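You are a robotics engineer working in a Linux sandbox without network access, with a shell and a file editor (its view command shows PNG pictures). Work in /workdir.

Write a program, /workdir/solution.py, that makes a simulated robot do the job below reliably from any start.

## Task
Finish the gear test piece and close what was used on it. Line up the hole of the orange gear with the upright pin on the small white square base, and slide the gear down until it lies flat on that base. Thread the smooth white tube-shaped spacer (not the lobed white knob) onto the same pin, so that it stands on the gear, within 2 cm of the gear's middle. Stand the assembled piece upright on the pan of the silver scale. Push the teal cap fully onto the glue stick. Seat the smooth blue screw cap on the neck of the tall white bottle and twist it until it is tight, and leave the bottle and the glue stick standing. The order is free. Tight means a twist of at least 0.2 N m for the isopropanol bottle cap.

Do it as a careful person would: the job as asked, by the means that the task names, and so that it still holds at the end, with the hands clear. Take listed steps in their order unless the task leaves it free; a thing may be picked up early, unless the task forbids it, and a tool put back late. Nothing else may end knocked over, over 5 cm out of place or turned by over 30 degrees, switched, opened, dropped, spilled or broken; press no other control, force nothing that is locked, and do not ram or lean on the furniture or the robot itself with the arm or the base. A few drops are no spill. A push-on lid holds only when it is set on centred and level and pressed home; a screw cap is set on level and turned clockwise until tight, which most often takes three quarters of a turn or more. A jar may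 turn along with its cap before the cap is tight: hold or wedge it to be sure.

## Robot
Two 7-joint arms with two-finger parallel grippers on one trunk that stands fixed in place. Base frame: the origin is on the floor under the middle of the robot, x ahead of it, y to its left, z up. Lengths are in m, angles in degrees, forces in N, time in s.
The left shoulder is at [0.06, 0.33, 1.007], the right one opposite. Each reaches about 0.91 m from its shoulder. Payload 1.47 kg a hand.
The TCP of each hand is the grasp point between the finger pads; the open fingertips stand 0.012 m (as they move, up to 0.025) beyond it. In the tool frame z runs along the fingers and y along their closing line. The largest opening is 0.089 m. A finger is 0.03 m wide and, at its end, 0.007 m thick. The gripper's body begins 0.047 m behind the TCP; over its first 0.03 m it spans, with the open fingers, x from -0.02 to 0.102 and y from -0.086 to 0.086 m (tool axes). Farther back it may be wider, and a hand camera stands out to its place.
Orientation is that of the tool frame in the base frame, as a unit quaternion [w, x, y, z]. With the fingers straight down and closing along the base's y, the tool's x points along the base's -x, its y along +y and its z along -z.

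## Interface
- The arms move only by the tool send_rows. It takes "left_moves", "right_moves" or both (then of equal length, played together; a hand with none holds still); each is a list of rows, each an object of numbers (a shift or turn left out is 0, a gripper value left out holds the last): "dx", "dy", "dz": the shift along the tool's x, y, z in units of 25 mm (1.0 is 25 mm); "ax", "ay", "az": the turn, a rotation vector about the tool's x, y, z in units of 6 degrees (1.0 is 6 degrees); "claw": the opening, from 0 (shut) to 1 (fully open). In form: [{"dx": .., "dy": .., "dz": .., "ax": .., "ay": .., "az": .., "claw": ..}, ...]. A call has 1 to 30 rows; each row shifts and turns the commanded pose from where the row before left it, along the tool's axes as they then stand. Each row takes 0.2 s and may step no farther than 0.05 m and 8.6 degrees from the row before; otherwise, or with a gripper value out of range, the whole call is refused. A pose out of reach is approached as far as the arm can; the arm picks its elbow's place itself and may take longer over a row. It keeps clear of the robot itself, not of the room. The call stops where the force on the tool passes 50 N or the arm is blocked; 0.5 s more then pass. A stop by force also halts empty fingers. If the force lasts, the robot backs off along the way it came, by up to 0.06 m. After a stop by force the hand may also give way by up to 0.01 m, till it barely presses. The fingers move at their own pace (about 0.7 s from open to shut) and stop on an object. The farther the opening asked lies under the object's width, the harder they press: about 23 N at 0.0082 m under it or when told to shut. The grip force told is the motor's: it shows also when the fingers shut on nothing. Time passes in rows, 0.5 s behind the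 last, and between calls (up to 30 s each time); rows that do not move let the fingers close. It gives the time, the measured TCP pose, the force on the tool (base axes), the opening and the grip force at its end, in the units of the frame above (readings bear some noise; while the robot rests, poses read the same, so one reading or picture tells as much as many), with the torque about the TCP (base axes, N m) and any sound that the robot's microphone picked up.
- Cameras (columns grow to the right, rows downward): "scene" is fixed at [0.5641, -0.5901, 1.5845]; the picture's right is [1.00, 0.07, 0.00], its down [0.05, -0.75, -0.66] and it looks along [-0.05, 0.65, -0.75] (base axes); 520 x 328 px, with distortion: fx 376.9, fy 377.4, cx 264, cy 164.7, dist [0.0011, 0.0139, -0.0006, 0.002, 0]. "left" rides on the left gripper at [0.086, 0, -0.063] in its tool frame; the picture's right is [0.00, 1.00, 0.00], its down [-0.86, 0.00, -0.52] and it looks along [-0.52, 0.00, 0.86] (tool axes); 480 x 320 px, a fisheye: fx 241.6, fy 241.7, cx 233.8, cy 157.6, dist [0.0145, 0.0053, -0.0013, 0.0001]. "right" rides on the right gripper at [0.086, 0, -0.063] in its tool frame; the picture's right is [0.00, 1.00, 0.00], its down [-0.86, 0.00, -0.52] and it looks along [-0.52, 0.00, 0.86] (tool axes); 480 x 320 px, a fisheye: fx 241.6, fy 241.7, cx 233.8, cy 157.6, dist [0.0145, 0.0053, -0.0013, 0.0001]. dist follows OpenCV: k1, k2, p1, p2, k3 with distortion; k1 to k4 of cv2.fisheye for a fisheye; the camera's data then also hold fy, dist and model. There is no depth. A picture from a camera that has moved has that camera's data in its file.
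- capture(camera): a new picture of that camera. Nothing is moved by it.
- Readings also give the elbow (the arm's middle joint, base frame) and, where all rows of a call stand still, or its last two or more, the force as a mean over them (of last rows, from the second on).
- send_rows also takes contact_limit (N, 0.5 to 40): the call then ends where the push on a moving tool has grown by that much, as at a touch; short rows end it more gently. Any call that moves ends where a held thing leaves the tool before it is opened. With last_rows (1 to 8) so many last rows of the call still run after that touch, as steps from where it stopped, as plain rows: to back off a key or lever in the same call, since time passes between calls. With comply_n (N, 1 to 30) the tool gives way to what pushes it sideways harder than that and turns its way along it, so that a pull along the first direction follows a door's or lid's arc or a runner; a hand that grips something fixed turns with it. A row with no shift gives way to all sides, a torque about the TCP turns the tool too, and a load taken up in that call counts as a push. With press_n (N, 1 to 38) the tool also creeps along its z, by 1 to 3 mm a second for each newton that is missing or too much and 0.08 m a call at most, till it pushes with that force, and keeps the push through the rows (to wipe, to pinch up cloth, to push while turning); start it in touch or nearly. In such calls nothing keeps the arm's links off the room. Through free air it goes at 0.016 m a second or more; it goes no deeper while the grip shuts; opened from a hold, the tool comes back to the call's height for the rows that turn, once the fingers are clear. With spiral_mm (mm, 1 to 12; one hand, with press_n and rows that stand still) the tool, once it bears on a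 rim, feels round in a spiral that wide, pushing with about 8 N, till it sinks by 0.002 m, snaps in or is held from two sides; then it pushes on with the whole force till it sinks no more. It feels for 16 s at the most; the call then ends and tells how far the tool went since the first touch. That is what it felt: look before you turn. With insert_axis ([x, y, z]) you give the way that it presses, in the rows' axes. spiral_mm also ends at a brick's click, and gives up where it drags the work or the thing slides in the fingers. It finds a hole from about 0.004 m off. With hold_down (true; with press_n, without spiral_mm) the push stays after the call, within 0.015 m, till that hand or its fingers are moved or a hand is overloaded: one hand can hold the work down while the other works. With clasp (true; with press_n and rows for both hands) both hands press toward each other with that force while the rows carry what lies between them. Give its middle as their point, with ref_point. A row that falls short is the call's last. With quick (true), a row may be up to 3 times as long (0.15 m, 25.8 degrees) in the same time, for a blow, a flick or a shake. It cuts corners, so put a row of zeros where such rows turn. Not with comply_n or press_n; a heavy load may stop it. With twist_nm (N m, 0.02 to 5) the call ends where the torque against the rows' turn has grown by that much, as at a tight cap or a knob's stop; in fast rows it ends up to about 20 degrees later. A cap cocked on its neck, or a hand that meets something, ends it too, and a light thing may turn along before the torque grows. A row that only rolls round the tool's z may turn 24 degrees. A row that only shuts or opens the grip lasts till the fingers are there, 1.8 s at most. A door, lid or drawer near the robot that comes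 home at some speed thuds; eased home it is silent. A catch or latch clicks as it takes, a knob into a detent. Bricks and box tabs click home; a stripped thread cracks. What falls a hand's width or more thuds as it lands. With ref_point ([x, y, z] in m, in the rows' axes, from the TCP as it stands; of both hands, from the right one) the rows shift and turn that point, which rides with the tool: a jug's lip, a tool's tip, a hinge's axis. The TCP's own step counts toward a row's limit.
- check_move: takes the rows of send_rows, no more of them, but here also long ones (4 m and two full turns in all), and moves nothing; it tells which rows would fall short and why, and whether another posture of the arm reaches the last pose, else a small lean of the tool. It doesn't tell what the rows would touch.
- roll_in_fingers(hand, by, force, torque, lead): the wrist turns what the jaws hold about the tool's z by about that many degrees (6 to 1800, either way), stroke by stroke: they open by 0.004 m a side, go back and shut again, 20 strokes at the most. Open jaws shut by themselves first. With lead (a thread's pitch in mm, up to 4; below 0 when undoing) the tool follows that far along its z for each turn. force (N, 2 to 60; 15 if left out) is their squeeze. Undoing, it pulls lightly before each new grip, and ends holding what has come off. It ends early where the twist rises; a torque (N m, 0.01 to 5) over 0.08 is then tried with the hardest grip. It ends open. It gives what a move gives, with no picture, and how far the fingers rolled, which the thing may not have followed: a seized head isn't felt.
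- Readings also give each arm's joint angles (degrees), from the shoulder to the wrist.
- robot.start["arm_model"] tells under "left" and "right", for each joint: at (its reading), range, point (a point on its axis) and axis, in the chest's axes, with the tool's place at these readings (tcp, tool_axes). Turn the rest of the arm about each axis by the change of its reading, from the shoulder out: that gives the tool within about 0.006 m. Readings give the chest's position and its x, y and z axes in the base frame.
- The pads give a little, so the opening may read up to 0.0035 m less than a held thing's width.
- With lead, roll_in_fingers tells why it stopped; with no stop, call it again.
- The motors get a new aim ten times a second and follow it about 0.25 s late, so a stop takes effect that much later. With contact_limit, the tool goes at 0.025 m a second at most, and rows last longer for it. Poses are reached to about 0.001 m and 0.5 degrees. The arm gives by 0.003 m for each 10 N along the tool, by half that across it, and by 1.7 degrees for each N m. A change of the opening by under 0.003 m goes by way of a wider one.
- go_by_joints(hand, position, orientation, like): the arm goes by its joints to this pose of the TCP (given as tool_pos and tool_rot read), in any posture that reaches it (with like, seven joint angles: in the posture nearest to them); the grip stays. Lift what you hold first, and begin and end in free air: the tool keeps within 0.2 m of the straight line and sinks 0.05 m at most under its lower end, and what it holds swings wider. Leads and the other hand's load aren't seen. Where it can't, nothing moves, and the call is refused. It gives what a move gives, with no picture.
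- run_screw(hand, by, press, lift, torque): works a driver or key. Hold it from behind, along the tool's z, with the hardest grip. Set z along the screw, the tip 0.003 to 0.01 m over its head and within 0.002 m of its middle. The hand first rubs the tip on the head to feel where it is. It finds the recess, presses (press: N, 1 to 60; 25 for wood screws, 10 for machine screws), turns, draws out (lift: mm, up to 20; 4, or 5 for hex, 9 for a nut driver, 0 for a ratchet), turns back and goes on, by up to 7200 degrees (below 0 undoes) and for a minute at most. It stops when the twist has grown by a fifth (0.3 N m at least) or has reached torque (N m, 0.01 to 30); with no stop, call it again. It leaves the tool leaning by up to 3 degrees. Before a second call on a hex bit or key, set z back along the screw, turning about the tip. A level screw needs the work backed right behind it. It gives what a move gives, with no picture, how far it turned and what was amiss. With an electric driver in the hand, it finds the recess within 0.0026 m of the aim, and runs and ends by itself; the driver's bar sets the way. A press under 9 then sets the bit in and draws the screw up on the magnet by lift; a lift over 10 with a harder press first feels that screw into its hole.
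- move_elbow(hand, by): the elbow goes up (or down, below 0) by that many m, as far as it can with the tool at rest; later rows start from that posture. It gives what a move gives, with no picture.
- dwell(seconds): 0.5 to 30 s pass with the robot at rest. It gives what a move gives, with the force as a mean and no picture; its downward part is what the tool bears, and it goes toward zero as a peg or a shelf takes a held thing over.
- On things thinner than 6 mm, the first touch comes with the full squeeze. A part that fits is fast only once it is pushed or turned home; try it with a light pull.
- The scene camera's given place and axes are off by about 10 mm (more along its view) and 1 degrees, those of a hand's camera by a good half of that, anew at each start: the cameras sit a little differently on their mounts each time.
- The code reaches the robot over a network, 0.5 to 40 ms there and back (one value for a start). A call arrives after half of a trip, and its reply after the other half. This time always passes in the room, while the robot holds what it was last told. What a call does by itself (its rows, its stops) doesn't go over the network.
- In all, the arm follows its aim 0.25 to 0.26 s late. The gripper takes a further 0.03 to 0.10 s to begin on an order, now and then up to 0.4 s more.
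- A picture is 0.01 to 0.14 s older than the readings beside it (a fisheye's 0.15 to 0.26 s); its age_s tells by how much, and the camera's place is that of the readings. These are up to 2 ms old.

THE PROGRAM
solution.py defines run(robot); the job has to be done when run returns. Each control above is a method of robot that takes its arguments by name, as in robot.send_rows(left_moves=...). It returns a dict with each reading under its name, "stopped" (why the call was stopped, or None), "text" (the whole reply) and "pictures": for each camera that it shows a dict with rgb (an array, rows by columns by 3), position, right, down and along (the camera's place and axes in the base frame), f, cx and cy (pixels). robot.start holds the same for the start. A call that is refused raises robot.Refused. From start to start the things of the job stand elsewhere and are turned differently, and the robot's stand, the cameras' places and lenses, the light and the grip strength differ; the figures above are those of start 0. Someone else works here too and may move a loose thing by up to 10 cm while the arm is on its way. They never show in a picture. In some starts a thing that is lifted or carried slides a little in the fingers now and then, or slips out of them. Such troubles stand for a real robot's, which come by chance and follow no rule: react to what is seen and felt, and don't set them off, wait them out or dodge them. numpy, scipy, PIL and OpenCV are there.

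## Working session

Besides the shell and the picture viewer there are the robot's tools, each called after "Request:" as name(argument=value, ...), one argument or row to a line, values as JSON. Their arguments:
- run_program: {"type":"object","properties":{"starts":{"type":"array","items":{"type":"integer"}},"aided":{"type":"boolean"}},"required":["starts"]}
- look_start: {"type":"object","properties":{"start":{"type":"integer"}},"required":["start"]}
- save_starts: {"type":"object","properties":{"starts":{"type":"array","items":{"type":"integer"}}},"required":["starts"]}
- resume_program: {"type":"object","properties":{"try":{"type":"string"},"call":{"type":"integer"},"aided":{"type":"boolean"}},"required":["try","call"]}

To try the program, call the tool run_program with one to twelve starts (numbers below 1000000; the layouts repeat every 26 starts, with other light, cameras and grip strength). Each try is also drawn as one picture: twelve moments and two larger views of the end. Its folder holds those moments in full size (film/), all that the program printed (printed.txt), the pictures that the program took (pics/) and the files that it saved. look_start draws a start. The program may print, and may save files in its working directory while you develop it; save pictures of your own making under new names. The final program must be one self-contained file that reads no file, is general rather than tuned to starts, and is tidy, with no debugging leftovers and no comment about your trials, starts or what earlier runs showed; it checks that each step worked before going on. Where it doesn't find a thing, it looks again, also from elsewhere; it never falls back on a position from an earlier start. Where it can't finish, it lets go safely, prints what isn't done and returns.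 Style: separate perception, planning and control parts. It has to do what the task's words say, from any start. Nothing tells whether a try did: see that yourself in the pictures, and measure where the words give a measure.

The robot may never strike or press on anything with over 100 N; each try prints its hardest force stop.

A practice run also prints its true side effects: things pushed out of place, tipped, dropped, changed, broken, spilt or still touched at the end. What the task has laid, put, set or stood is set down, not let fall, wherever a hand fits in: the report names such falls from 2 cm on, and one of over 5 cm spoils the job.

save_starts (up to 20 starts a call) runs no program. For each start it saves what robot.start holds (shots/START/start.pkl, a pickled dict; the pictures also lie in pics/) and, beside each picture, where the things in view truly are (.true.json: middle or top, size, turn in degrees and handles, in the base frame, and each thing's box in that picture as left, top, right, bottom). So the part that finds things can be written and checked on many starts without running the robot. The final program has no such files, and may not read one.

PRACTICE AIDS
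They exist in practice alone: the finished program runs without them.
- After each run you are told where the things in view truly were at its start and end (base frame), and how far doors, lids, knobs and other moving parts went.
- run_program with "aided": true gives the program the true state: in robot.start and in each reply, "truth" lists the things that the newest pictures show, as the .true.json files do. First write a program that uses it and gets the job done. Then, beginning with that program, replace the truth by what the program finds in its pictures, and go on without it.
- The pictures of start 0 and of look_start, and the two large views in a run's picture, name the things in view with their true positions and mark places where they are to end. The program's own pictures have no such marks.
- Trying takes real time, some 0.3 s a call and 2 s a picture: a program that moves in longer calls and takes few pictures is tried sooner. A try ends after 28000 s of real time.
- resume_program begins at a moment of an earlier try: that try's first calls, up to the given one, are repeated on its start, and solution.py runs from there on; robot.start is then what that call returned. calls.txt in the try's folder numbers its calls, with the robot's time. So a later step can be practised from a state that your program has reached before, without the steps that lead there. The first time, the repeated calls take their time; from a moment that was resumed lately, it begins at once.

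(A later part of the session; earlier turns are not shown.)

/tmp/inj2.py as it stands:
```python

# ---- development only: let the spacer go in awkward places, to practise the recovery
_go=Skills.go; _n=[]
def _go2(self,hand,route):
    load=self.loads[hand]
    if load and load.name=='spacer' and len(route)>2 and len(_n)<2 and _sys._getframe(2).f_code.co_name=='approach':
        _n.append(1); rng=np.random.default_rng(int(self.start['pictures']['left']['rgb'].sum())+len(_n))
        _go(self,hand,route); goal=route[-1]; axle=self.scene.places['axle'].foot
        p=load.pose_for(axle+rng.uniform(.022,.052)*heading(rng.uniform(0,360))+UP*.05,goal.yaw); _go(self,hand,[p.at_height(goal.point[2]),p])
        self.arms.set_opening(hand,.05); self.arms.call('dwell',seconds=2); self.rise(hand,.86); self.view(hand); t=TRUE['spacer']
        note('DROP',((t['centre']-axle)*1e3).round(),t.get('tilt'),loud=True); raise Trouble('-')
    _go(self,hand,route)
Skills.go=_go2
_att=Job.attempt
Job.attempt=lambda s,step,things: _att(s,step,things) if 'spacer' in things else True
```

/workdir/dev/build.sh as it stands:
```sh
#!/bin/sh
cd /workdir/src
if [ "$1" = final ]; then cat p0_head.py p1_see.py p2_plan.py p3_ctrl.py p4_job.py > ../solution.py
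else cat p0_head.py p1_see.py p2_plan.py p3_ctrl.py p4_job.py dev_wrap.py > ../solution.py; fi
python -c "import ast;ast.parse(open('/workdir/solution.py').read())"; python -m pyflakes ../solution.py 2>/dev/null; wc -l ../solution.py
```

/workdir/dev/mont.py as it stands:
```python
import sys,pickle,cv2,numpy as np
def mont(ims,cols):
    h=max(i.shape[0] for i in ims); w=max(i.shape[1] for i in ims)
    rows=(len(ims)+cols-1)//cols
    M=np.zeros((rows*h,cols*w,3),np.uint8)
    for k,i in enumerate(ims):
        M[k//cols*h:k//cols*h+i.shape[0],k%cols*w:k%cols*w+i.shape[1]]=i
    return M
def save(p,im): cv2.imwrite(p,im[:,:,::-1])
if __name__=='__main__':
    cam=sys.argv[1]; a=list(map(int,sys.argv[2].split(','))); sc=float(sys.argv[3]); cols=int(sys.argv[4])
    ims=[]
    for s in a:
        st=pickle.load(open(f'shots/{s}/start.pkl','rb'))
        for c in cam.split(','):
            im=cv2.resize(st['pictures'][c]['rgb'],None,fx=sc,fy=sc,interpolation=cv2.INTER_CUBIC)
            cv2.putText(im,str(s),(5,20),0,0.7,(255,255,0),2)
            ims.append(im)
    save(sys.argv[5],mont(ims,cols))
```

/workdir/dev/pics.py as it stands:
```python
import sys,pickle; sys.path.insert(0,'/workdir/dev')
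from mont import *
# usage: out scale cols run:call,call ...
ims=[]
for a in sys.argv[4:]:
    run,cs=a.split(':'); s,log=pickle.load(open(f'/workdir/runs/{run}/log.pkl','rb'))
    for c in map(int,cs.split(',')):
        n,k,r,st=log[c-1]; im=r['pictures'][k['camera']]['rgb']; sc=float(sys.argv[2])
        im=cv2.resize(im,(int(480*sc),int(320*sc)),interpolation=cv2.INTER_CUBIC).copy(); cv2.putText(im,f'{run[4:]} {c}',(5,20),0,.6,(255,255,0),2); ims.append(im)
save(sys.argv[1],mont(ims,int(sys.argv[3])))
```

Request:
run_program(
  starts=[1132,1133,1134,1135,1136,1137],
  aided=true,
)

```text
start 1132: the program ran to its end; ended at 240 s after 160 calls; force stops 0; side effects: none; picture: runs/041_start1132/film.png
truly, at the start (base frame, m): printed gear middle [0.546, 0.399, 0.768], turned -154.0 degrees; test axle foot top [0.555, 0.106, 0.767], turned -146.0 degrees; printed spacer middle [0.441, 0.02, 0.772], turned 154.0 degrees; printed test axle middle [0.555, 0.106, 0.782], turned -146.0 degrees; kitchen scale pan top [0.758, -0.05, 0.778], turned -90.0 degrees; glue stick middle [0.424, 0.419, 0.803], turned 65.0 degrees; isopropanol bottle middle [0.37, -0.098, 0.851], turned -2.0 degrees; glue stick cap middle [0.45, 0.33, 0.774], turned -90.0 degrees; isopropanol bottle cap middle [0.5, -0.15, 0.768], turned -90.0 degrees; kitchen scale tare button middle [0.654, -0.105, 0.779], slid to -0.0 (shut 0.0, open 0.002); sponge middle [0.65, 0.24, 0.776]; printed knob middle [0.66, -0.18, 0.772], turned 12.0 degrees; usb stick middle [0.625, 0.39, 0.764], turned -70.0 degrees
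truly, at the end (base frame, m): printed gear middle [0.74, -0.049, 0.794], turned 163.0 degrees; test axle foot top [0.74, -0.049, 0.785], turned -160.0 degrees; printed spacer middle [0.74, -0.051, 0.814], turned 176.0 degrees; printed test axle middle [0.74, -0.049, 0.8], turned -160.0 degrees; kitchen scale pan top [0.758, -0.05, 0.778], turned -90.0 degrees; glue stick middle [0.424, 0.419, 0.803], turned 65.0 degrees; isopropanol bottle middle [0.37, -0.098, 0.851], turned -2.0 degrees; glue stick cap middle [0.45, 0.33, 0.774], turned -90.0 degrees
truly, parts that move: kitchen scale tare button slides from 0 (shut) to 2 (open) mm: -0 at the start, -0 to -0 on the way, -0 at the end
107 FAULT -0.0008150169481494509
109 Trouble: dropped on purpose
121 askew spacer (array([627.,  59., 804.]), 120, 23.0) ([0.627, 0.06, 0.805], 23, 177.0)
129 Trouble: the piece had to be drawn away from the scale

start 1133: the program ran to its end; ended at 219 s after 157 calls; force stops 0; side effects: none; picture: runs/041_start1133/film.png
truly, at the start (base frame, m): printed gear middle [0.352, 0.137, 0.768], turned 175.0 degrees; test axle foot top [0.5, 0.002, 0.767], turned 51.0 degrees; printed spacer middle [0.526, 0.123, 0.772], turned 110.0 degrees; printed test axle middle [0.5, 0.002, 0.782], turned 51.0 degrees; kitchen scale pan top [0.708, -0.1, 0.778], turned -90.0 degrees; glue stick middle [0.471, 0.218, 0.803], turned -156.0 degrees; isopropanol bottle middle [0.332, -0.16, 0.851], turned 65.0 degrees; glue stick cap middle [0.4, 0.28, 0.774], turned -90.0 degrees; sponge middle [0.6, 0.19, 0.776]; usb stick middle [0.575, 0.34, 0.764], turned -70.0 degrees; isopropanol bottle cap middle [0.45, -0.2, 0.768], turned -90.0 degrees; peeled brim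 middle [0.685, 0.235, 0.76], turned -162.0 degrees
truly, at the end (base frame, m): printed gear middle [0.69, -0.1, 0.794], turned 136.0 degrees; test axle foot top [0.69, -0.1, 0.785], turned 20.0 degrees; printed spacer middle [0.691, -0.1, 0.814], turned 29.0 degrees; printed test axle middle [0.69, -0.1, 0.8], turned 20.0 degrees; kitchen scale pan top [0.708, -0.1, 0.778], turned -90.0 degrees; glue stick middle [0.471, 0.218, 0.803], turned -156.0 degrees; isopropanol bottle middle [0.332, -0.16, 0.851], turned 65.0 degrees; sanding block middle [0.585, 0.52, 0.775], turned -95.0 degrees; glue stick cap middle [0.4, 0.28, 0.774], turned -90.0 degrees
truly, parts that move: kitchen scale tare button slides from 0 (shut) to 2 (open) mm: -0 at the start, -0 to -0 on the way, -0 at the end
108 FAULT 0.021496968597042296
110 Trouble: dropped on purpose
121 askew spacer (array([542., -24., 805.]), 149, 15.0) ([0.542, -0.024, 0.805], 16, 44.0)
128 Trouble: the piece had to be drawn away from the scale

start 1134: the program ran to its end; ended at 232 s after 169 calls; force stops 0; side effects: none; picture: runs/041_start1134/film.png
truly, at the start (base frame, m): printed gear middle [0.521, 0.274, 0.768], turned 30.0 degrees; test axle foot top [0.464, 0.141, 0.767], turned 7.0 degrees; printed spacer middle [0.446, -0.13, 0.772], turned -112.0 degrees; printed test axle middle [0.464, 0.141, 0.782], turned 7.0 degrees; kitchen scale pan top [0.758, -0.05, 0.778], turned -90.0 degrees; glue stick middle [0.438, 0.389, 0.803], turned 107.0 degrees; isopropanol bottle middle [0.442, 0.05, 0.851], turned 105.0 degrees; glue stick cap middle [0.45, 0.33, 0.774], turned -90.0 degrees; isopropanol bottle cap middle [0.5, -0.15, 0.768], turned -90.0 degrees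; kitchen scale tare button middle [0.654, -0.105, 0.779], slid to -0.0 (shut 0.0, open 0.002); usb stick middle [0.625, 0.39, 0.764], turned -70.0 degrees; sponge middle [0.65, 0.24, 0.776]; printed knob middle [0.66, -0.18, 0.772], turned 12.0 degrees
truly, at the end (base frame, m): printed gear middle [0.74, -0.05, 0.794], turned -48.0 degrees; test axle foot top [0.739, -0.051, 0.785], turned -69.0 degrees; printed spacer middle [0.737, -0.051, 0.814], turned -173.0 degrees; printed test axle middle [0.739, -0.051, 0.8], turned -69.0 degrees; kitchen scale pan top [0.758, -0.05, 0.778], turned -90.0 degrees; glue stick middle [0.438, 0.389, 0.803], turned 107.0 degrees; isopropanol bottle middle [0.531, 0.003, 0.851], turned 105.0 degrees; glue stick cap middle [0.45, 0.33, 0.774], turned -90.0 degrees
truly, parts that move: kitchen scale tare button slides from 0 (shut) to 2 (open) mm: -0 at the start, -0 to -0 on the way, -0 at the end
132 FAULT 0.024929909510085103
134 Trouble: dropped on purpose

start 1135: the program ran to its end; ended at 228 s after 154 calls; force stops 0; side effects: none; picture: runs/041_start1135/film.png
truly, at the start (base frame, m): printed gear middle [0.532, 0.328, 0.768], turned 103.0 degrees; test axle foot top [0.462, 0.15, 0.767], turned 178.0 degrees; printed spacer middle [0.369, -0.029, 0.772], turned -120.0 degrees; printed test axle middle [0.462, 0.15, 0.782], turned 178.0 degrees; kitchen scale pan top [0.758, -0.1, 0.778], turned -90.0 degrees; glue stick middle [0.543, 0.024, 0.803], turned -130.0 degrees; isopropanol bottle middle [0.406, -0.249, 0.851], turned -146.0 degrees; glue stick cap middle [0.45, 0.28, 0.774], turned -90.0 degrees; isopropanol bottle cap middle [0.5, -0.2, 0.768], turned -90.0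 degrees
truly, at the end (base frame, m): printed gear middle [0.739, -0.1, 0.794], turned -11.0 degrees; test axle foot top [0.739, -0.1, 0.785], turned 110.0 degrees; printed spacer middle [0.74, -0.1, 0.814], turned -138.0 degrees; printed test axle middle [0.739, -0.1, 0.8], turned 110.0 degrees; kitchen scale pan top [0.758, -0.1, 0.778], turned -90.0 degrees; glue stick middle [0.543, 0.024, 0.803], turned -130.0 degrees; isopropanol bottle middle [0.406, -0.249, 0.851], turned -146.0 degrees; glue stick cap middle [0.45, 0.28, 0.774], turned -90.0 degrees
truly, parts that move: kitchen scale tare button slides from 0 (shut) to 2 (open) mm: -0 at the start, -0 to -0 on the way, -0 at the end
101 FAULT 0.000755102886978682
103 Trouble: dropped on purpose
114 askew spacer (array([691.,   4., 810.]), 91, 23.0) ([0.691, 0.005, 0.809], 23, -163.0)
124 Trouble: the piece had to be drawn away from the scale

start 1136: the program ran to its end; ended at 210 s after 156 calls; force stops 0; side effects: none; picture: runs/041_start1136/film.png
truly, at the start (base frame, m): printed gear middle [0.616, -0.031, 0.768], turned -146.0 degrees; test axle foot top [0.632, -0.164, 0.767], turned -176.0 degrees; printed spacer middle [0.459, 0.153, 0.772], turned -39.0 degrees; printed test axle middle [0.632, -0.164, 0.782], turned -176.0 degrees; kitchen scale pan top [0.808, -0.15, 0.778], turned -90.0 degrees; glue stick middle [0.611, 0.316, 0.803], turned 26.0 degrees; isopropanol bottle middle [0.447, -0.075, 0.851], turned 45.0 degrees; glue stick cap middle [0.5, 0.23, 0.774], turned -90.0 degrees; isopropanol bottle cap middle [0.55, -0.25, 0.768], turned -90.0 degrees; sponge middle [0.7, 0.14, 0.776]; usb stick middle [0.675, 0.29, 0.764], turned -70.0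 degrees
truly, at the end (base frame, m): printed gear middle [0.788, -0.15, 0.794], turned -156.0 degrees; test axle foot top [0.789, -0.15, 0.785], turned -170.0 degrees; printed spacer middle [0.79, -0.149, 0.814], turned -94.0 degrees; printed test axle middle [0.789, -0.15, 0.8], turned -170.0 degrees; kitchen scale pan top [0.808, -0.15, 0.778], turned -90.0 degrees; glue stick middle [0.611, 0.316, 0.803], turned 26.0 degrees; isopropanol bottle middle [0.447, -0.075, 0.851], turned 45.0 degrees
truly, parts that move: kitchen scale tare button slides from 0 (shut) to 2 (open) mm: -0 at the start, -0 to -0 on the way, -0 at the end
101 FAULT 0.007327710885544573
103 Trouble: dropped on purpose
114 askew spacer (array([ 637., -165.,  804.]), 182, 15.0) ([0.638, -0.164, 0.803], 18, -86.0)
124 Trouble: the piece had to be drawn away from the scale

start 1137: the program ran to its end; ended at 239 s after 165 calls; force stops 0; side effects: none; picture: runs/041_start1137/film.png
truly, at the start (base frame, m): printed gear middle [0.369, 0.283, 0.768], turned -134.0 degrees; test axle foot top [0.555, 0.054, 0.767], turned -22.0 degrees; printed spacer middle [0.513, -0.033, 0.772], turned 158.0 degrees; printed test axle middle [0.555, 0.054, 0.782], turned -22.0 degrees; kitchen scale pan top [0.758, -0.1, 0.778], turned -90.0 degrees; glue stick middle [0.55, 0.294, 0.803], turned -168.0 degrees; isopropanol bottle middle [0.476, -0.342, 0.851], turned 68.0 degrees; isopropanol bottle cap middle [0.5, -0.2, 0.768], turned -90.0 degrees; glue stick cap middle [0.45, 0.28, 0.774], turned -90.0 degrees; kitchen scale tare button middle [0.654, -0.155, 0.779], slid to -0.0 (shut 0.0, open 0.002)
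truly, at the end (base frame, m): printed gear middle [0.739, -0.099, 0.794], turned 164.0 degrees; test axle foot top [0.739, -0.1, 0.785], turned -70.0 degrees; printed spacer middle [0.74, -0.101, 0.814], turned 143.0 degrees; printed test axle middle [0.739, -0.1, 0.8], turned -70.0 degrees; kitchen scale pan top [0.758, -0.1, 0.778], turned -90.0 degrees; glue stick middle [0.55, 0.294, 0.803], turned -168.0 degrees; isopropanol bottle middle [0.476, -0.342, 0.851], turned 68.0 degrees
truly, parts that move: kitchen scale tare button slides from 0 (shut) to 2 (open) mm: -0 at the start, -0 to -0 on the way, -0 at the end
109 FAULT 0.01528964285826908
111 Trouble: dropped on purpose
122 askew spacer (array([606.,   5., 804.]), 143, 15.0) ([0.606, 0.006, 0.804], 18, 155.0)
135 Trouble: the piece had to be drawn away from the scale
```

```bash
cd /workdir; dev/build.sh; cat /tmp/inj2.py >> solution.py; python -m py_compile solution.py; ls /tmp/mg | wc -l
```

```text
2009 ../solution.py
24
```

Request:
run_program(
  starts=[1138,1139,1140,1141,1142,1143],
  aided=true,
)

```text
start 1138: the program ran to its end; ended at 460 s after 261 calls; force stops 0; side effects: bin spacer white tipped; bin spacer white was dropped, not set down; picture: runs/042_start1138/film.png
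truly, at the start (base frame, m): printed gear middle [0.325, 0.109, 0.768], turned -71.0 degrees; test axle foot top [0.483, 0.3, 0.767], turned -4.0 degrees; printed spacer middle [0.462, 0.167, 0.772], turned 102.0 degrees; printed test axle middle [0.483, 0.3, 0.782], turned -4.0 degrees; kitchen scale pan top [0.708, -0.1, 0.778], turned -90.0 degrees; glue stick middle [0.478, 0.474, 0.803], turned -96.0 degrees; isopropanol bottle middle [0.523, -0.168, 0.851], turned 81.0 degrees; glue stick cap middle [0.4, 0.28, 0.774], turned -90.0 degrees; isopropanol bottle cap middle [0.45, -0.2, 0.768], turned -90.0 degrees; kitchen scale tare button middle [0.604, -0.155, 0.779], slid to -0.0 (shut 0.0, open 0.002); usb stick middle [0.575, 0.34, 0.764], turned -70.0 degrees; sponge middle [0.6, 0.19, 0.776]; printed knob middle [0.61, -0.23, 0.772], turned 12.0 degrees; kitchen scale middle [0.69, -0.1, 0.769], turned -90.0 degrees
truly, at the end (base frame, m): printed gear middle [0.484, 0.3, 0.776], turned -34.0 degrees; test axle foot top [0.484, 0.3, 0.767], turned -4.0 degrees; printed spacer middle [0.609, 0.3, 0.774], turned 82.0 degrees; printed test axle middle [0.484, 0.3, 0.782], turned -4.0 degrees; kitchen scale pan top [0.708, -0.1, 0.778], turned -90.0 degrees; glue stick middle [0.478, 0.474, 0.803], turned -96.0 degrees; isopropanol bottle middle [0.523, -0.168, 0.851], turned 81.0 degrees; sanding block middle [0.585, 0.52, 0.775], turned -95.0 degrees; glue stick cap middle [0.4, 0.28, 0.774], turned -90.0 degrees
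truly, parts that move: kitchen scale tare button slides from 0 (shut) to 2 (open) mm: -0 at the start, -0 to -0 on the way, -0 at the end
91 DROP [126.  -1.  14.] 90
91 Trouble: -
101 askew spacer (array([609., 302., 774.]), 172, 90.0) ([0.609, 0.3, 0.774], 90, 82.0)
106 Trouble: the fingers missed the spacer
115 askew spacer (array([609., 302., 774.]), 171, 90.0) ([0.609, 0.3, 0.774], 90, 82.0)
120 Trouble: the fingers missed the spacer
143 askew spacer (array([609., 302., 774.]), 172, 90.0) ([0.609, 0.3, 0.774], 90, 82.0)
148 Trouble: the fingers missed the spacer
157 askew spacer (array([609., 302., 774.]), 171, 90.0) ([0.609, 0.3, 0.774], 90, 82.0)
162 Trouble: the fingers missed the spacer
171 askew spacer (array([609., 302., 774.]), 171, 90.0) ([0.609, 0.3, 0.774], 90, 82.0)
176 Trouble: the fingers missed the spacer
199 askew spacer (array([609., 302., 773.]), 171, 90.0) ([0.609, 0.3, 0.774], 90, 82.0)
204 Trouble: the fingers missed the spacer
213 askew spacer (array([609., 302., 774.]), 172, 90.0) ([0.609, 0.3, 0.774], 90, 82.0)
218 Trouble: the fingers missed the spacer
227 askew spacer (array([609., 302., 774.]), 171, 90.0) ([0.609, 0.3, 0.774], 90, 82.0)
232 Trouble: the fingers missed the spacer
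255 askew spacer (array([609., 302., 774.]), 171, 90.0) ([0.609, 0.3, 0.774], 90, 82.0)
260 Trouble: the fingers missed the spacer
260 Not done: the test piece, assembled and on the scale

start 1139: the program ran to its end; ended at 346 s after 250 calls; force stops 0; side effects: none; picture: runs/042_start1139/film.png
truly, at the start (base frame, m): printed gear middle [0.484, 0.293, 0.768], turned 81.0 degrees; test axle foot top [0.599, 0.287, 0.767], turned 14.0 degrees; printed spacer middle [0.621, 0.157, 0.772], turned -154.0 degrees; printed test axle middle [0.599, 0.287, 0.782], turned 14.0 degrees; kitchen scale pan top [0.808, -0.15, 0.778], turned -90.0 degrees; glue stick middle [0.626, 0.061, 0.803], turned 91.0 degrees; isopropanol bottle middle [0.584, -0.364, 0.851], turned 103.0 degrees; isopropanol bottle cap middle [0.55, -0.25, 0.768], turned -90.0 degrees; glue stick cap middle [0.5, 0.23, 0.774], turned -90.0 degrees
truly, at the end (base frame, m): printed gear middle [0.599, 0.288, 0.776], turned 133.0 degrees; test axle foot top [0.599, 0.287, 0.767], turned 14.0 degrees; printed spacer middle [0.68, 0.388, 0.772], turned 38.0 degrees; printed test axle middle [0.599, 0.287, 0.782], turned 14.0 degrees; kitchen scale pan top [0.808, -0.15, 0.778], turned -90.0 degrees; glue stick middle [0.626, 0.061, 0.803], turned 91.0 degrees; isopropanol bottle middle [0.584, -0.364, 0.851], turned 103.0 degrees
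truly, parts that move: kitchen scale tare button slides from 0 (shut) to 2 (open) mm: -0 at the start, -0 to -0 on the way, -0 at the end
92 DROP [ 35. -42.  12.] 0
92 Trouble: -
118 DROP [ 82. 101.  12.] 0
118 Trouble: -
133 Trouble: the fingers met something at the spacer
161 Trouble: the fingers met something at the spacer
169 Trouble: the fingers met something at the spacer
177 Trouble: the fingers met something at the spacer
205 Trouble: the fingers met something at the spacer
213 Trouble: the fingers met something at the spacer
221 Trouble: the fingers met something at the spacer
249 Trouble: the fingers met something at the spacer
249 Not done: the test piece, assembled and on the scale

start 1140: the program ran to its end; ended at 433 s after 257 calls; force stops 0; side effects: bin spacer white tipped; picture: runs/042_start1140/film.png
truly, at the start (base frame, m): printed gear middle [0.452, 0.188, 0.768], turned 68.0 degrees; test axle foot top [0.54, 0.051, 0.767], turned 125.0 degrees; printed spacer middle [0.459, 0.003, 0.772], turned 67.0 degrees; printed test axle middle [0.54, 0.051, 0.782], turned 125.0 degrees; kitchen scale pan top [0.708, -0.1, 0.778], turned -90.0 degrees; glue stick middle [0.339, 0.339, 0.803], turned 121.0 degrees; isopropanol bottle middle [0.372, 0.028, 0.851], turned -45.0 degrees; glue stick cap middle [0.4, 0.28, 0.774], turned -90.0 degrees; usb stick middle [0.575, 0.34, 0.764], turned -70.0 degrees; sponge middle [0.6, 0.19, 0.776]; sanding block middle [0.585, 0.52, 0.775], turned -95.0 degrees
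truly, at the end (base frame, m): printed gear middle [0.542, 0.06, 0.776], turned -7.0 degrees; test axle foot top [0.541, 0.061, 0.767], turned 80.0 degrees; printed spacer middle [0.555, -0.023, 0.774], turned -127.0 degrees; printed test axle middle [0.541, 0.061, 0.782], turned 80.0 degrees; kitchen scale pan top [0.708, -0.1, 0.778], turned -90.0 degrees; glue stick middle [0.339, 0.339, 0.803], turned 121.0 degrees; isopropanol bottle middle [0.372, 0.109, 0.851], turned -46.0 degrees; sanding block middle [0.585, 0.52, 0.775], turned -95.0 degrees; glue stick cap middle [0.4, 0.28, 0.774], turned -90.0 degrees
truly, parts that move: kitchen scale tare button slides from 0 (shut) to 2 (open) mm: -0 at the start, -0 to -0 on the way, -0 at the end
75 Trouble: the fingers missed the spacer
79 measure spacer 1 q 0.01 [455.   10.3 760. ] [-3.65  7.71]
85 Trouble: the left hand cannot get at the spacer
127 DROP [ 16. -73.  14.] 90
127 Trouble: -
150 askew spacer (array([554., -24., 774.]), 142, 90.0) ([0.555, -0.023, 0.774], 90, -127.0)
173 Trouble: room had to be made at the spacer
183 askew spacer (array([555., -24., 775.]), 141, 90.0) ([0.555, -0.023, 0.774], 90, -127.0)
183 Trouble: no hand can get at the spacer
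192 askew spacer (array([555., -24., 775.]), 142, 90.0) ([0.555, -0.023, 0.774], 90, -127.0)
192 Trouble: no hand can get at the spacer
215 askew spacer (array([555., -24., 775.]), 142, 90.0) ([0.555, -0.023, 0.774], 90, -127.0)
215 Trouble: no hand can get at the spacer
224 askew spacer (array([555., -24., 775.]), 142, 90.0) ([0.555, -0.023, 0.774], 90, -127.0)
224 Trouble: no hand can get at the spacer
233 askew spacer (array([555., -24., 775.]), 142, 90.0) ([0.555, -0.023, 0.774], 90, -127.0)
233 Trouble: no hand can get at the spacer
256 askew spacer (array([555., -24., 775.]), 142, 90.0) ([0.555, -0.023, 0.774], 90, -127.0)
256 Trouble: no hand can get at the spacer
256 Not done: the test piece, assembled and on the scale

start 1141: the program ran to its end; ended at 387 s after 260 calls; force stops 0; side effects: none; picture: runs/042_start1141/film.png
truly, at the start (base frame, m): printed gear middle [0.45, 0.057, 0.768], turned 75.0 degrees; test axle foot top [0.556, -0.045, 0.767], turned 68.0 degrees; printed spacer middle [0.406, 0.191, 0.772], turned 102.0 degrees; printed test axle middle [0.556, -0.045, 0.782], turned 68.0 degrees; kitchen scale pan top [0.758, -0.1, 0.778], turned -90.0 degrees; glue stick middle [0.552, 0.18, 0.803], turned 54.0 degrees; isopropanol bottle middle [0.587, -0.303, 0.851], turned 85.0 degrees; isopropanol bottle cap middle [0.5, -0.2, 0.768], turned -90.0 degrees; glue stick cap middle [0.45, 0.28, 0.774], turned -90.0 degrees
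truly, at the end (base frame, m): printed gear middle [0.741, -0.1, 0.794], turned 119.0 degrees; test axle foot top [0.741, -0.101, 0.785], turned 110.0 degrees; printed spacer middle [0.741, -0.101, 0.814], turned -114.0 degrees; printed test axle middle [0.741, -0.101, 0.8], turned 110.0 degrees; kitchen scale pan top [0.758, -0.1, 0.778], turned -90.0 degrees; glue stick middle [0.552, 0.18, 0.803], turned 54.0 degrees; isopropanol bottle middle [0.587, -0.303, 0.851], turned 85.0 degrees
truly, parts that move: kitchen scale tare button slides from 0 (shut) to 2 (open) mm: -0 at the start, -0 to -0 on the way, -0 at the end
113 DROP [12. 50. 14.] 90
113 Trouble: -
124 askew spacer (array([570.,   5., 774.]), 86, 90.0) ([0.569, 0.005, 0.774], 90, 177.0)
139 Trouble: the spacer had to be stood up
165 DROP [  28. -137.   14.] 90
165 Trouble: -
192 measure spacer 1 q 0.17 [ 659.5 -227.   760.4] [-0.98  3.85]
201 askew spacer (array([ 586., -182.,  775.]), 94, 90.0) ([0.585, -0.182, 0.774], 90, -176.0)
207 Trouble: the move was stopped: stopped in row 11 (right hand): the held thing left the tool; the commanded pos

start 1142: the program ran to its end; ended at 438 s after 266 calls; force stops 0; side effects: bin spacer white tipped; bin spacer white was dropped, not set down; picture: runs/042_start1142/film.png
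truly, at the start (base frame, m): printed gear middle [0.415, 0.16, 0.768], turned -82.0 degrees; test axle foot top [0.576, 0.025, 0.767], turned 32.0 degrees; printed spacer middle [0.478, 0.14, 0.772], turned -41.0 degrees; printed test axle middle [0.576, 0.025, 0.782], turned 32.0 degrees; kitchen scale pan top [0.758, -0.15, 0.778], turned -90.0 degrees; glue stick middle [0.527, 0.128, 0.803], turned -164.0 degrees; isopropanol bottle middle [0.48, -0.064, 0.851], turned -7.0 degrees; isopropanol bottle cap middle [0.5, -0.25, 0.768], turned -90.0 degrees; glue stick cap middle [0.45, 0.23, 0.774], turned -90.0 degrees; kitchen scale tare button middle [0.654, -0.205, 0.779], slid to -0.0 (shut 0.0, open 0.002)
truly, at the end (base frame, m): printed gear middle [0.577, 0.025, 0.776], turned 178.0 degrees; test axle foot top [0.576, 0.025, 0.767], turned 33.0 degrees; printed spacer middle [0.676, 0.076, 0.772], turned -76.0 degrees; printed test axle middle [0.576, 0.025, 0.782], turned 33.0 degrees; kitchen scale pan top [0.758, -0.15, 0.778], turned -90.0 degrees; glue stick middle [0.527, 0.128, 0.803], turned -164.0 degrees; isopropanol bottle middle [0.48, -0.064, 0.851], turned -7.0 degrees
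truly, parts that move: kitchen scale tare button slides from 0 (shut) to 2 (open) mm: -0 at the start, -0 to -0 on the way, -0 at the end
95 DROP [-72.  10.  14.] 90
95 Trouble: -
106 askew spacer (array([503.,  33., 774.]), 126, 90.0) ([0.503, 0.034, 0.774], 90, 37.0)
121 Trouble: the spacer had to be stood up
148 DROP [101.  52.  12.] 180
148 Trouble: -
177 Trouble: the fingers met something at the spacer
185 Trouble: the fingers met something at the spacer
193 Trouble: the fingers met something at the spacer
221 Trouble: the fingers met something at the spacer
229 Trouble: the fingers met something at the spacer
237 Trouble: the fingers met something at the spacer
265 Trouble: the fingers met something at the spacer
265 Not done: the test piece, assembled and on the scale

start 1143: the program ran to its end; ended at 258 s after 180 calls; force stops 0; side effects: none; picture: runs/042_start1143/film.png
truly, at the start (base frame, m): printed gear middle [0.414, -0.057, 0.768], turned 134.0 degrees; test axle foot top [0.49, 0.09, 0.767], turned 7.0 degrees; printed spacer middle [0.508, -0.151, 0.772], turned -19.0 degrees; printed test axle middle [0.49, 0.09, 0.782], turned 7.0 degrees; kitchen scale pan top [0.708, -0.1, 0.778], turned -90.0 degrees; glue stick middle [0.323, 0.285, 0.803], turned 1.0 degrees; isopropanol bottle middle [0.365, -0.158, 0.851], turned 69.0 degrees; glue stick cap middle [0.4, 0.28, 0.774], turned -90.0 degrees; isopropanol bottle cap middle [0.45, -0.2, 0.768], turned -90.0 degrees; sponge middle [0.6, 0.19, 0.776]; usb stick middle [0.575, 0.34, 0.764], turned -70.0 degrees; kitchen scale tare button middle [0.604, -0.155, 0.779], slid to -0.0 (shut 0.0, open 0.002); printed knob middle [0.61, -0.23, 0.772], turned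 12.0 degrees; peeled brim middle [0.685, 0.235, 0.76], turned -162.0 degrees
truly, at the end (base frame, m): printed gear middle [0.687, -0.099, 0.794], turned -99.0 degrees; test axle foot top [0.688, -0.099, 0.785], turned 20.0 degrees; printed spacer middle [0.688, -0.099, 0.814], turned -118.0 degrees; printed test axle middle [0.688, -0.099, 0.8], turned 20.0 degrees; kitchen scale pan top [0.708, -0.1, 0.778], turned -90.0 degrees; glue stick middle [0.323, 0.285, 0.803], turned 1.0 degrees; isopropanol bottle middle [0.365, -0.158, 0.851], turned 69.0 degrees; sanding block middle [0.585, 0.52, 0.775], turned -95.0 degrees; glue stick cap middle [0.4, 0.28, 0.774], turned -90.0 degrees
truly, parts that move: kitchen scale tare button slides from 0 (shut) to 2 (open) mm: -0 at the start, -0 to -0 on the way, -0 at the end
85 DROP [-72. -47.  12.] 180
85 Trouble: -
116 DROP [ 73. -62.  12.] 0
116 Trouble: -
```

```bash
cd /workdir; export OMP_NUM_THREADS=1; ls /tmp/mg | wc -l; ps aux | grep -c 'margin.py'; for s in 1138:95,110 1139:122,135 1140:145,185 1142:168,180; do r=${s%%:*}; x=${s##*:}; echo == $r; awk -v a=${x%%,*} -v b=${x##*,} '$1+0>=a && $1+0<=b && (/capture/ || /feel/ || /set_opening/)' runs/042_start$r/notes.txt | sed 's#run/attempt/##; s#view/picture##' | cut -c1-210 | head -9; done
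```

```text
58
3
== 1138
95 capture search/search_nearby/ {'camera': 'left'}
98 capture search/search_nearby/ {'camera': 'left'}
101 capture search/search_nearby/ {'camera': 'left'}
102 send_rows search/search_nearby/search_askew/stand_up/pinch/set_opening  | l t138.9 [0.5249, 0.3474, 0.939] F[-0.2, 0.4, 0.7] Tz-0.02 w0.0474 j7 73.8  
104 send_rows search/search_nearby/search_askew/stand_up/pinch/feel_towards {'contact_limit': 4.0} | l t145.6 [0.6154, 0.2999, 0.819] F[-0.3, -0.4, 0.9] Tz0.01 w0.0474 j7 -7.4  stopped in row 10 (left hand): th
105 send_rows search/search_nearby/search_askew/stand_up/pinch/set_opening  | l t146.3 [0.6151, 0.3001, 0.8195] F[0.0, 0.0, 0.6] Tz-0.08 w0.0474 j7 -7.7  
109 capture search/search_nearby/ {'camera': 'left'}
== 1139
122 capture search/search_nearby/ {'camera': 'left'}
125 capture search/search_nearby/ {'camera': 'left'}
126 send_rows finish_piece/bring_over_carrier/fetch/pick/set_opening  | l t161.2 [0.6391, 0.2685, 0.94] F[0.5, -0.4, 0.9] Tz-0.01 w0.0477 j7 -75.2  
129 capture finish_piece/bring_over_carrier/fetch/pick/approach/observe/ {'camera': 'left'}
132 capture finish_piece/bring_over_carrier/fetch/pick/grip/expect/ {'camera': 'left'}
133 send_rows finish_piece/bring_over_carrier/fetch/pick/grip/feel_towards {'contact_limit': 4.0} | l t169.2 [0.6798, 0.3871, 0.813] F[0.3, 0.0, 1.0] Tz0.02 w0.0477 j7 -20.7  stopped in row 4 (left hand): the f
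== 1140
147 capture search/search_nearby/ {'camera': 'left'}
150 capture search/search_nearby/ {'camera': 'left'}
151 send_rows search/search_nearby/search_askew/stand_up/make_room/relocate/pick/set_opening  | l t218.9 [0.5904, 0.058, 0.9407] F[0.2, 0.2, -0.2] Tz0.01 w0.0776 j7 76.4  
154 capture search/search_nearby/search_askew/stand_up/make_room/relocate/pick/approach/observe/ {'camera': 'left'}
157 capture search/search_nearby/search_askew/stand_up/make_room/relocate/pick/grip/expect/ {'camera': 'left'}
158 send_rows search/search_nearby/search_askew/stand_up/make_room/relocate/pick/grip/feel_for_ground/_go2/go/move  | l t227.8 [0.5396, 0.0518, 0.7946] F[1.0, -0.1, 0.8] Tz0.0 w0.0776 j7 -17.2  
159 send_rows search/search_nearby/search_askew/stand_up/make_room/relocate/pick/grip/feel_for_ground/feel_towards {'contact_limit': 4.0} | l t230.2 [0.5405, 0.0522, 0.7766] F[-0.4, -0.2, 1.3] Tz0.05 w0.0776 j7
165 send_rows search/search_nearby/search_askew/stand_up/make_room/relocate/pick/grip/set_opening  | l t235.6 [0.5397, 0.0506, 0.7821] F[-0.7, -0.6, 2.2] Tz-0.01 w0.0601 j7 -16.2  
168 send_rows search/search_nearby/search_askew/stand_up/make_room/relocate/put_aside/set_down/feel_towards {'contact_limit': 4.0} | l t241.2 [0.5414, 0.0607, 0.7822] F[-0.1, 0.4, -0.3] Tz0.02 w0.0601 j7 -58.4 
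== 1142
169 capture search/search_nearby/ {'camera': 'left'}
170 send_rows finish_piece/bring_over_carrier/fetch/pick/set_opening  | l t283.0 [0.5783, -0.0, 0.9402] F[0.3, -0.3, 0.3] Tz-0.02 w0.0483 j7 -68.2  
173 capture finish_piece/bring_over_carrier/fetch/pick/approach/observe/ {'camera': 'left'}
176 capture finish_piece/bring_over_carrier/fetch/pick/grip/expect/ {'camera': 'left'}
177 send_rows finish_piece/bring_over_carrier/fetch/pick/grip/feel_towards {'contact_limit': 4.0} | l t292.5 [0.6784, 0.0766, 0.8022] F[0.4, -0.6, 3.3] Tz0.01 w0.0483 j7 4.6  stopped in row 8 (left hand): the f
178 send_rows finish_piece/bring_over_carrier/fetch/pick/set_opening  | l t293.4 [0.6785, 0.0766, 0.8024] F[0.2, 0.4, 2.4] Tz0.01 w0.0483 j7 4.6  
```

```bash
cd /workdir; export OMP_NUM_THREADS=1; python dev/pics.py /tmp/a.png 1.1 3 042_start1138:95,98,101 042_start1139:125,129,132 042_start1140:147,150,157 042_start1142:169,173,176
```

```text
(no output)
```

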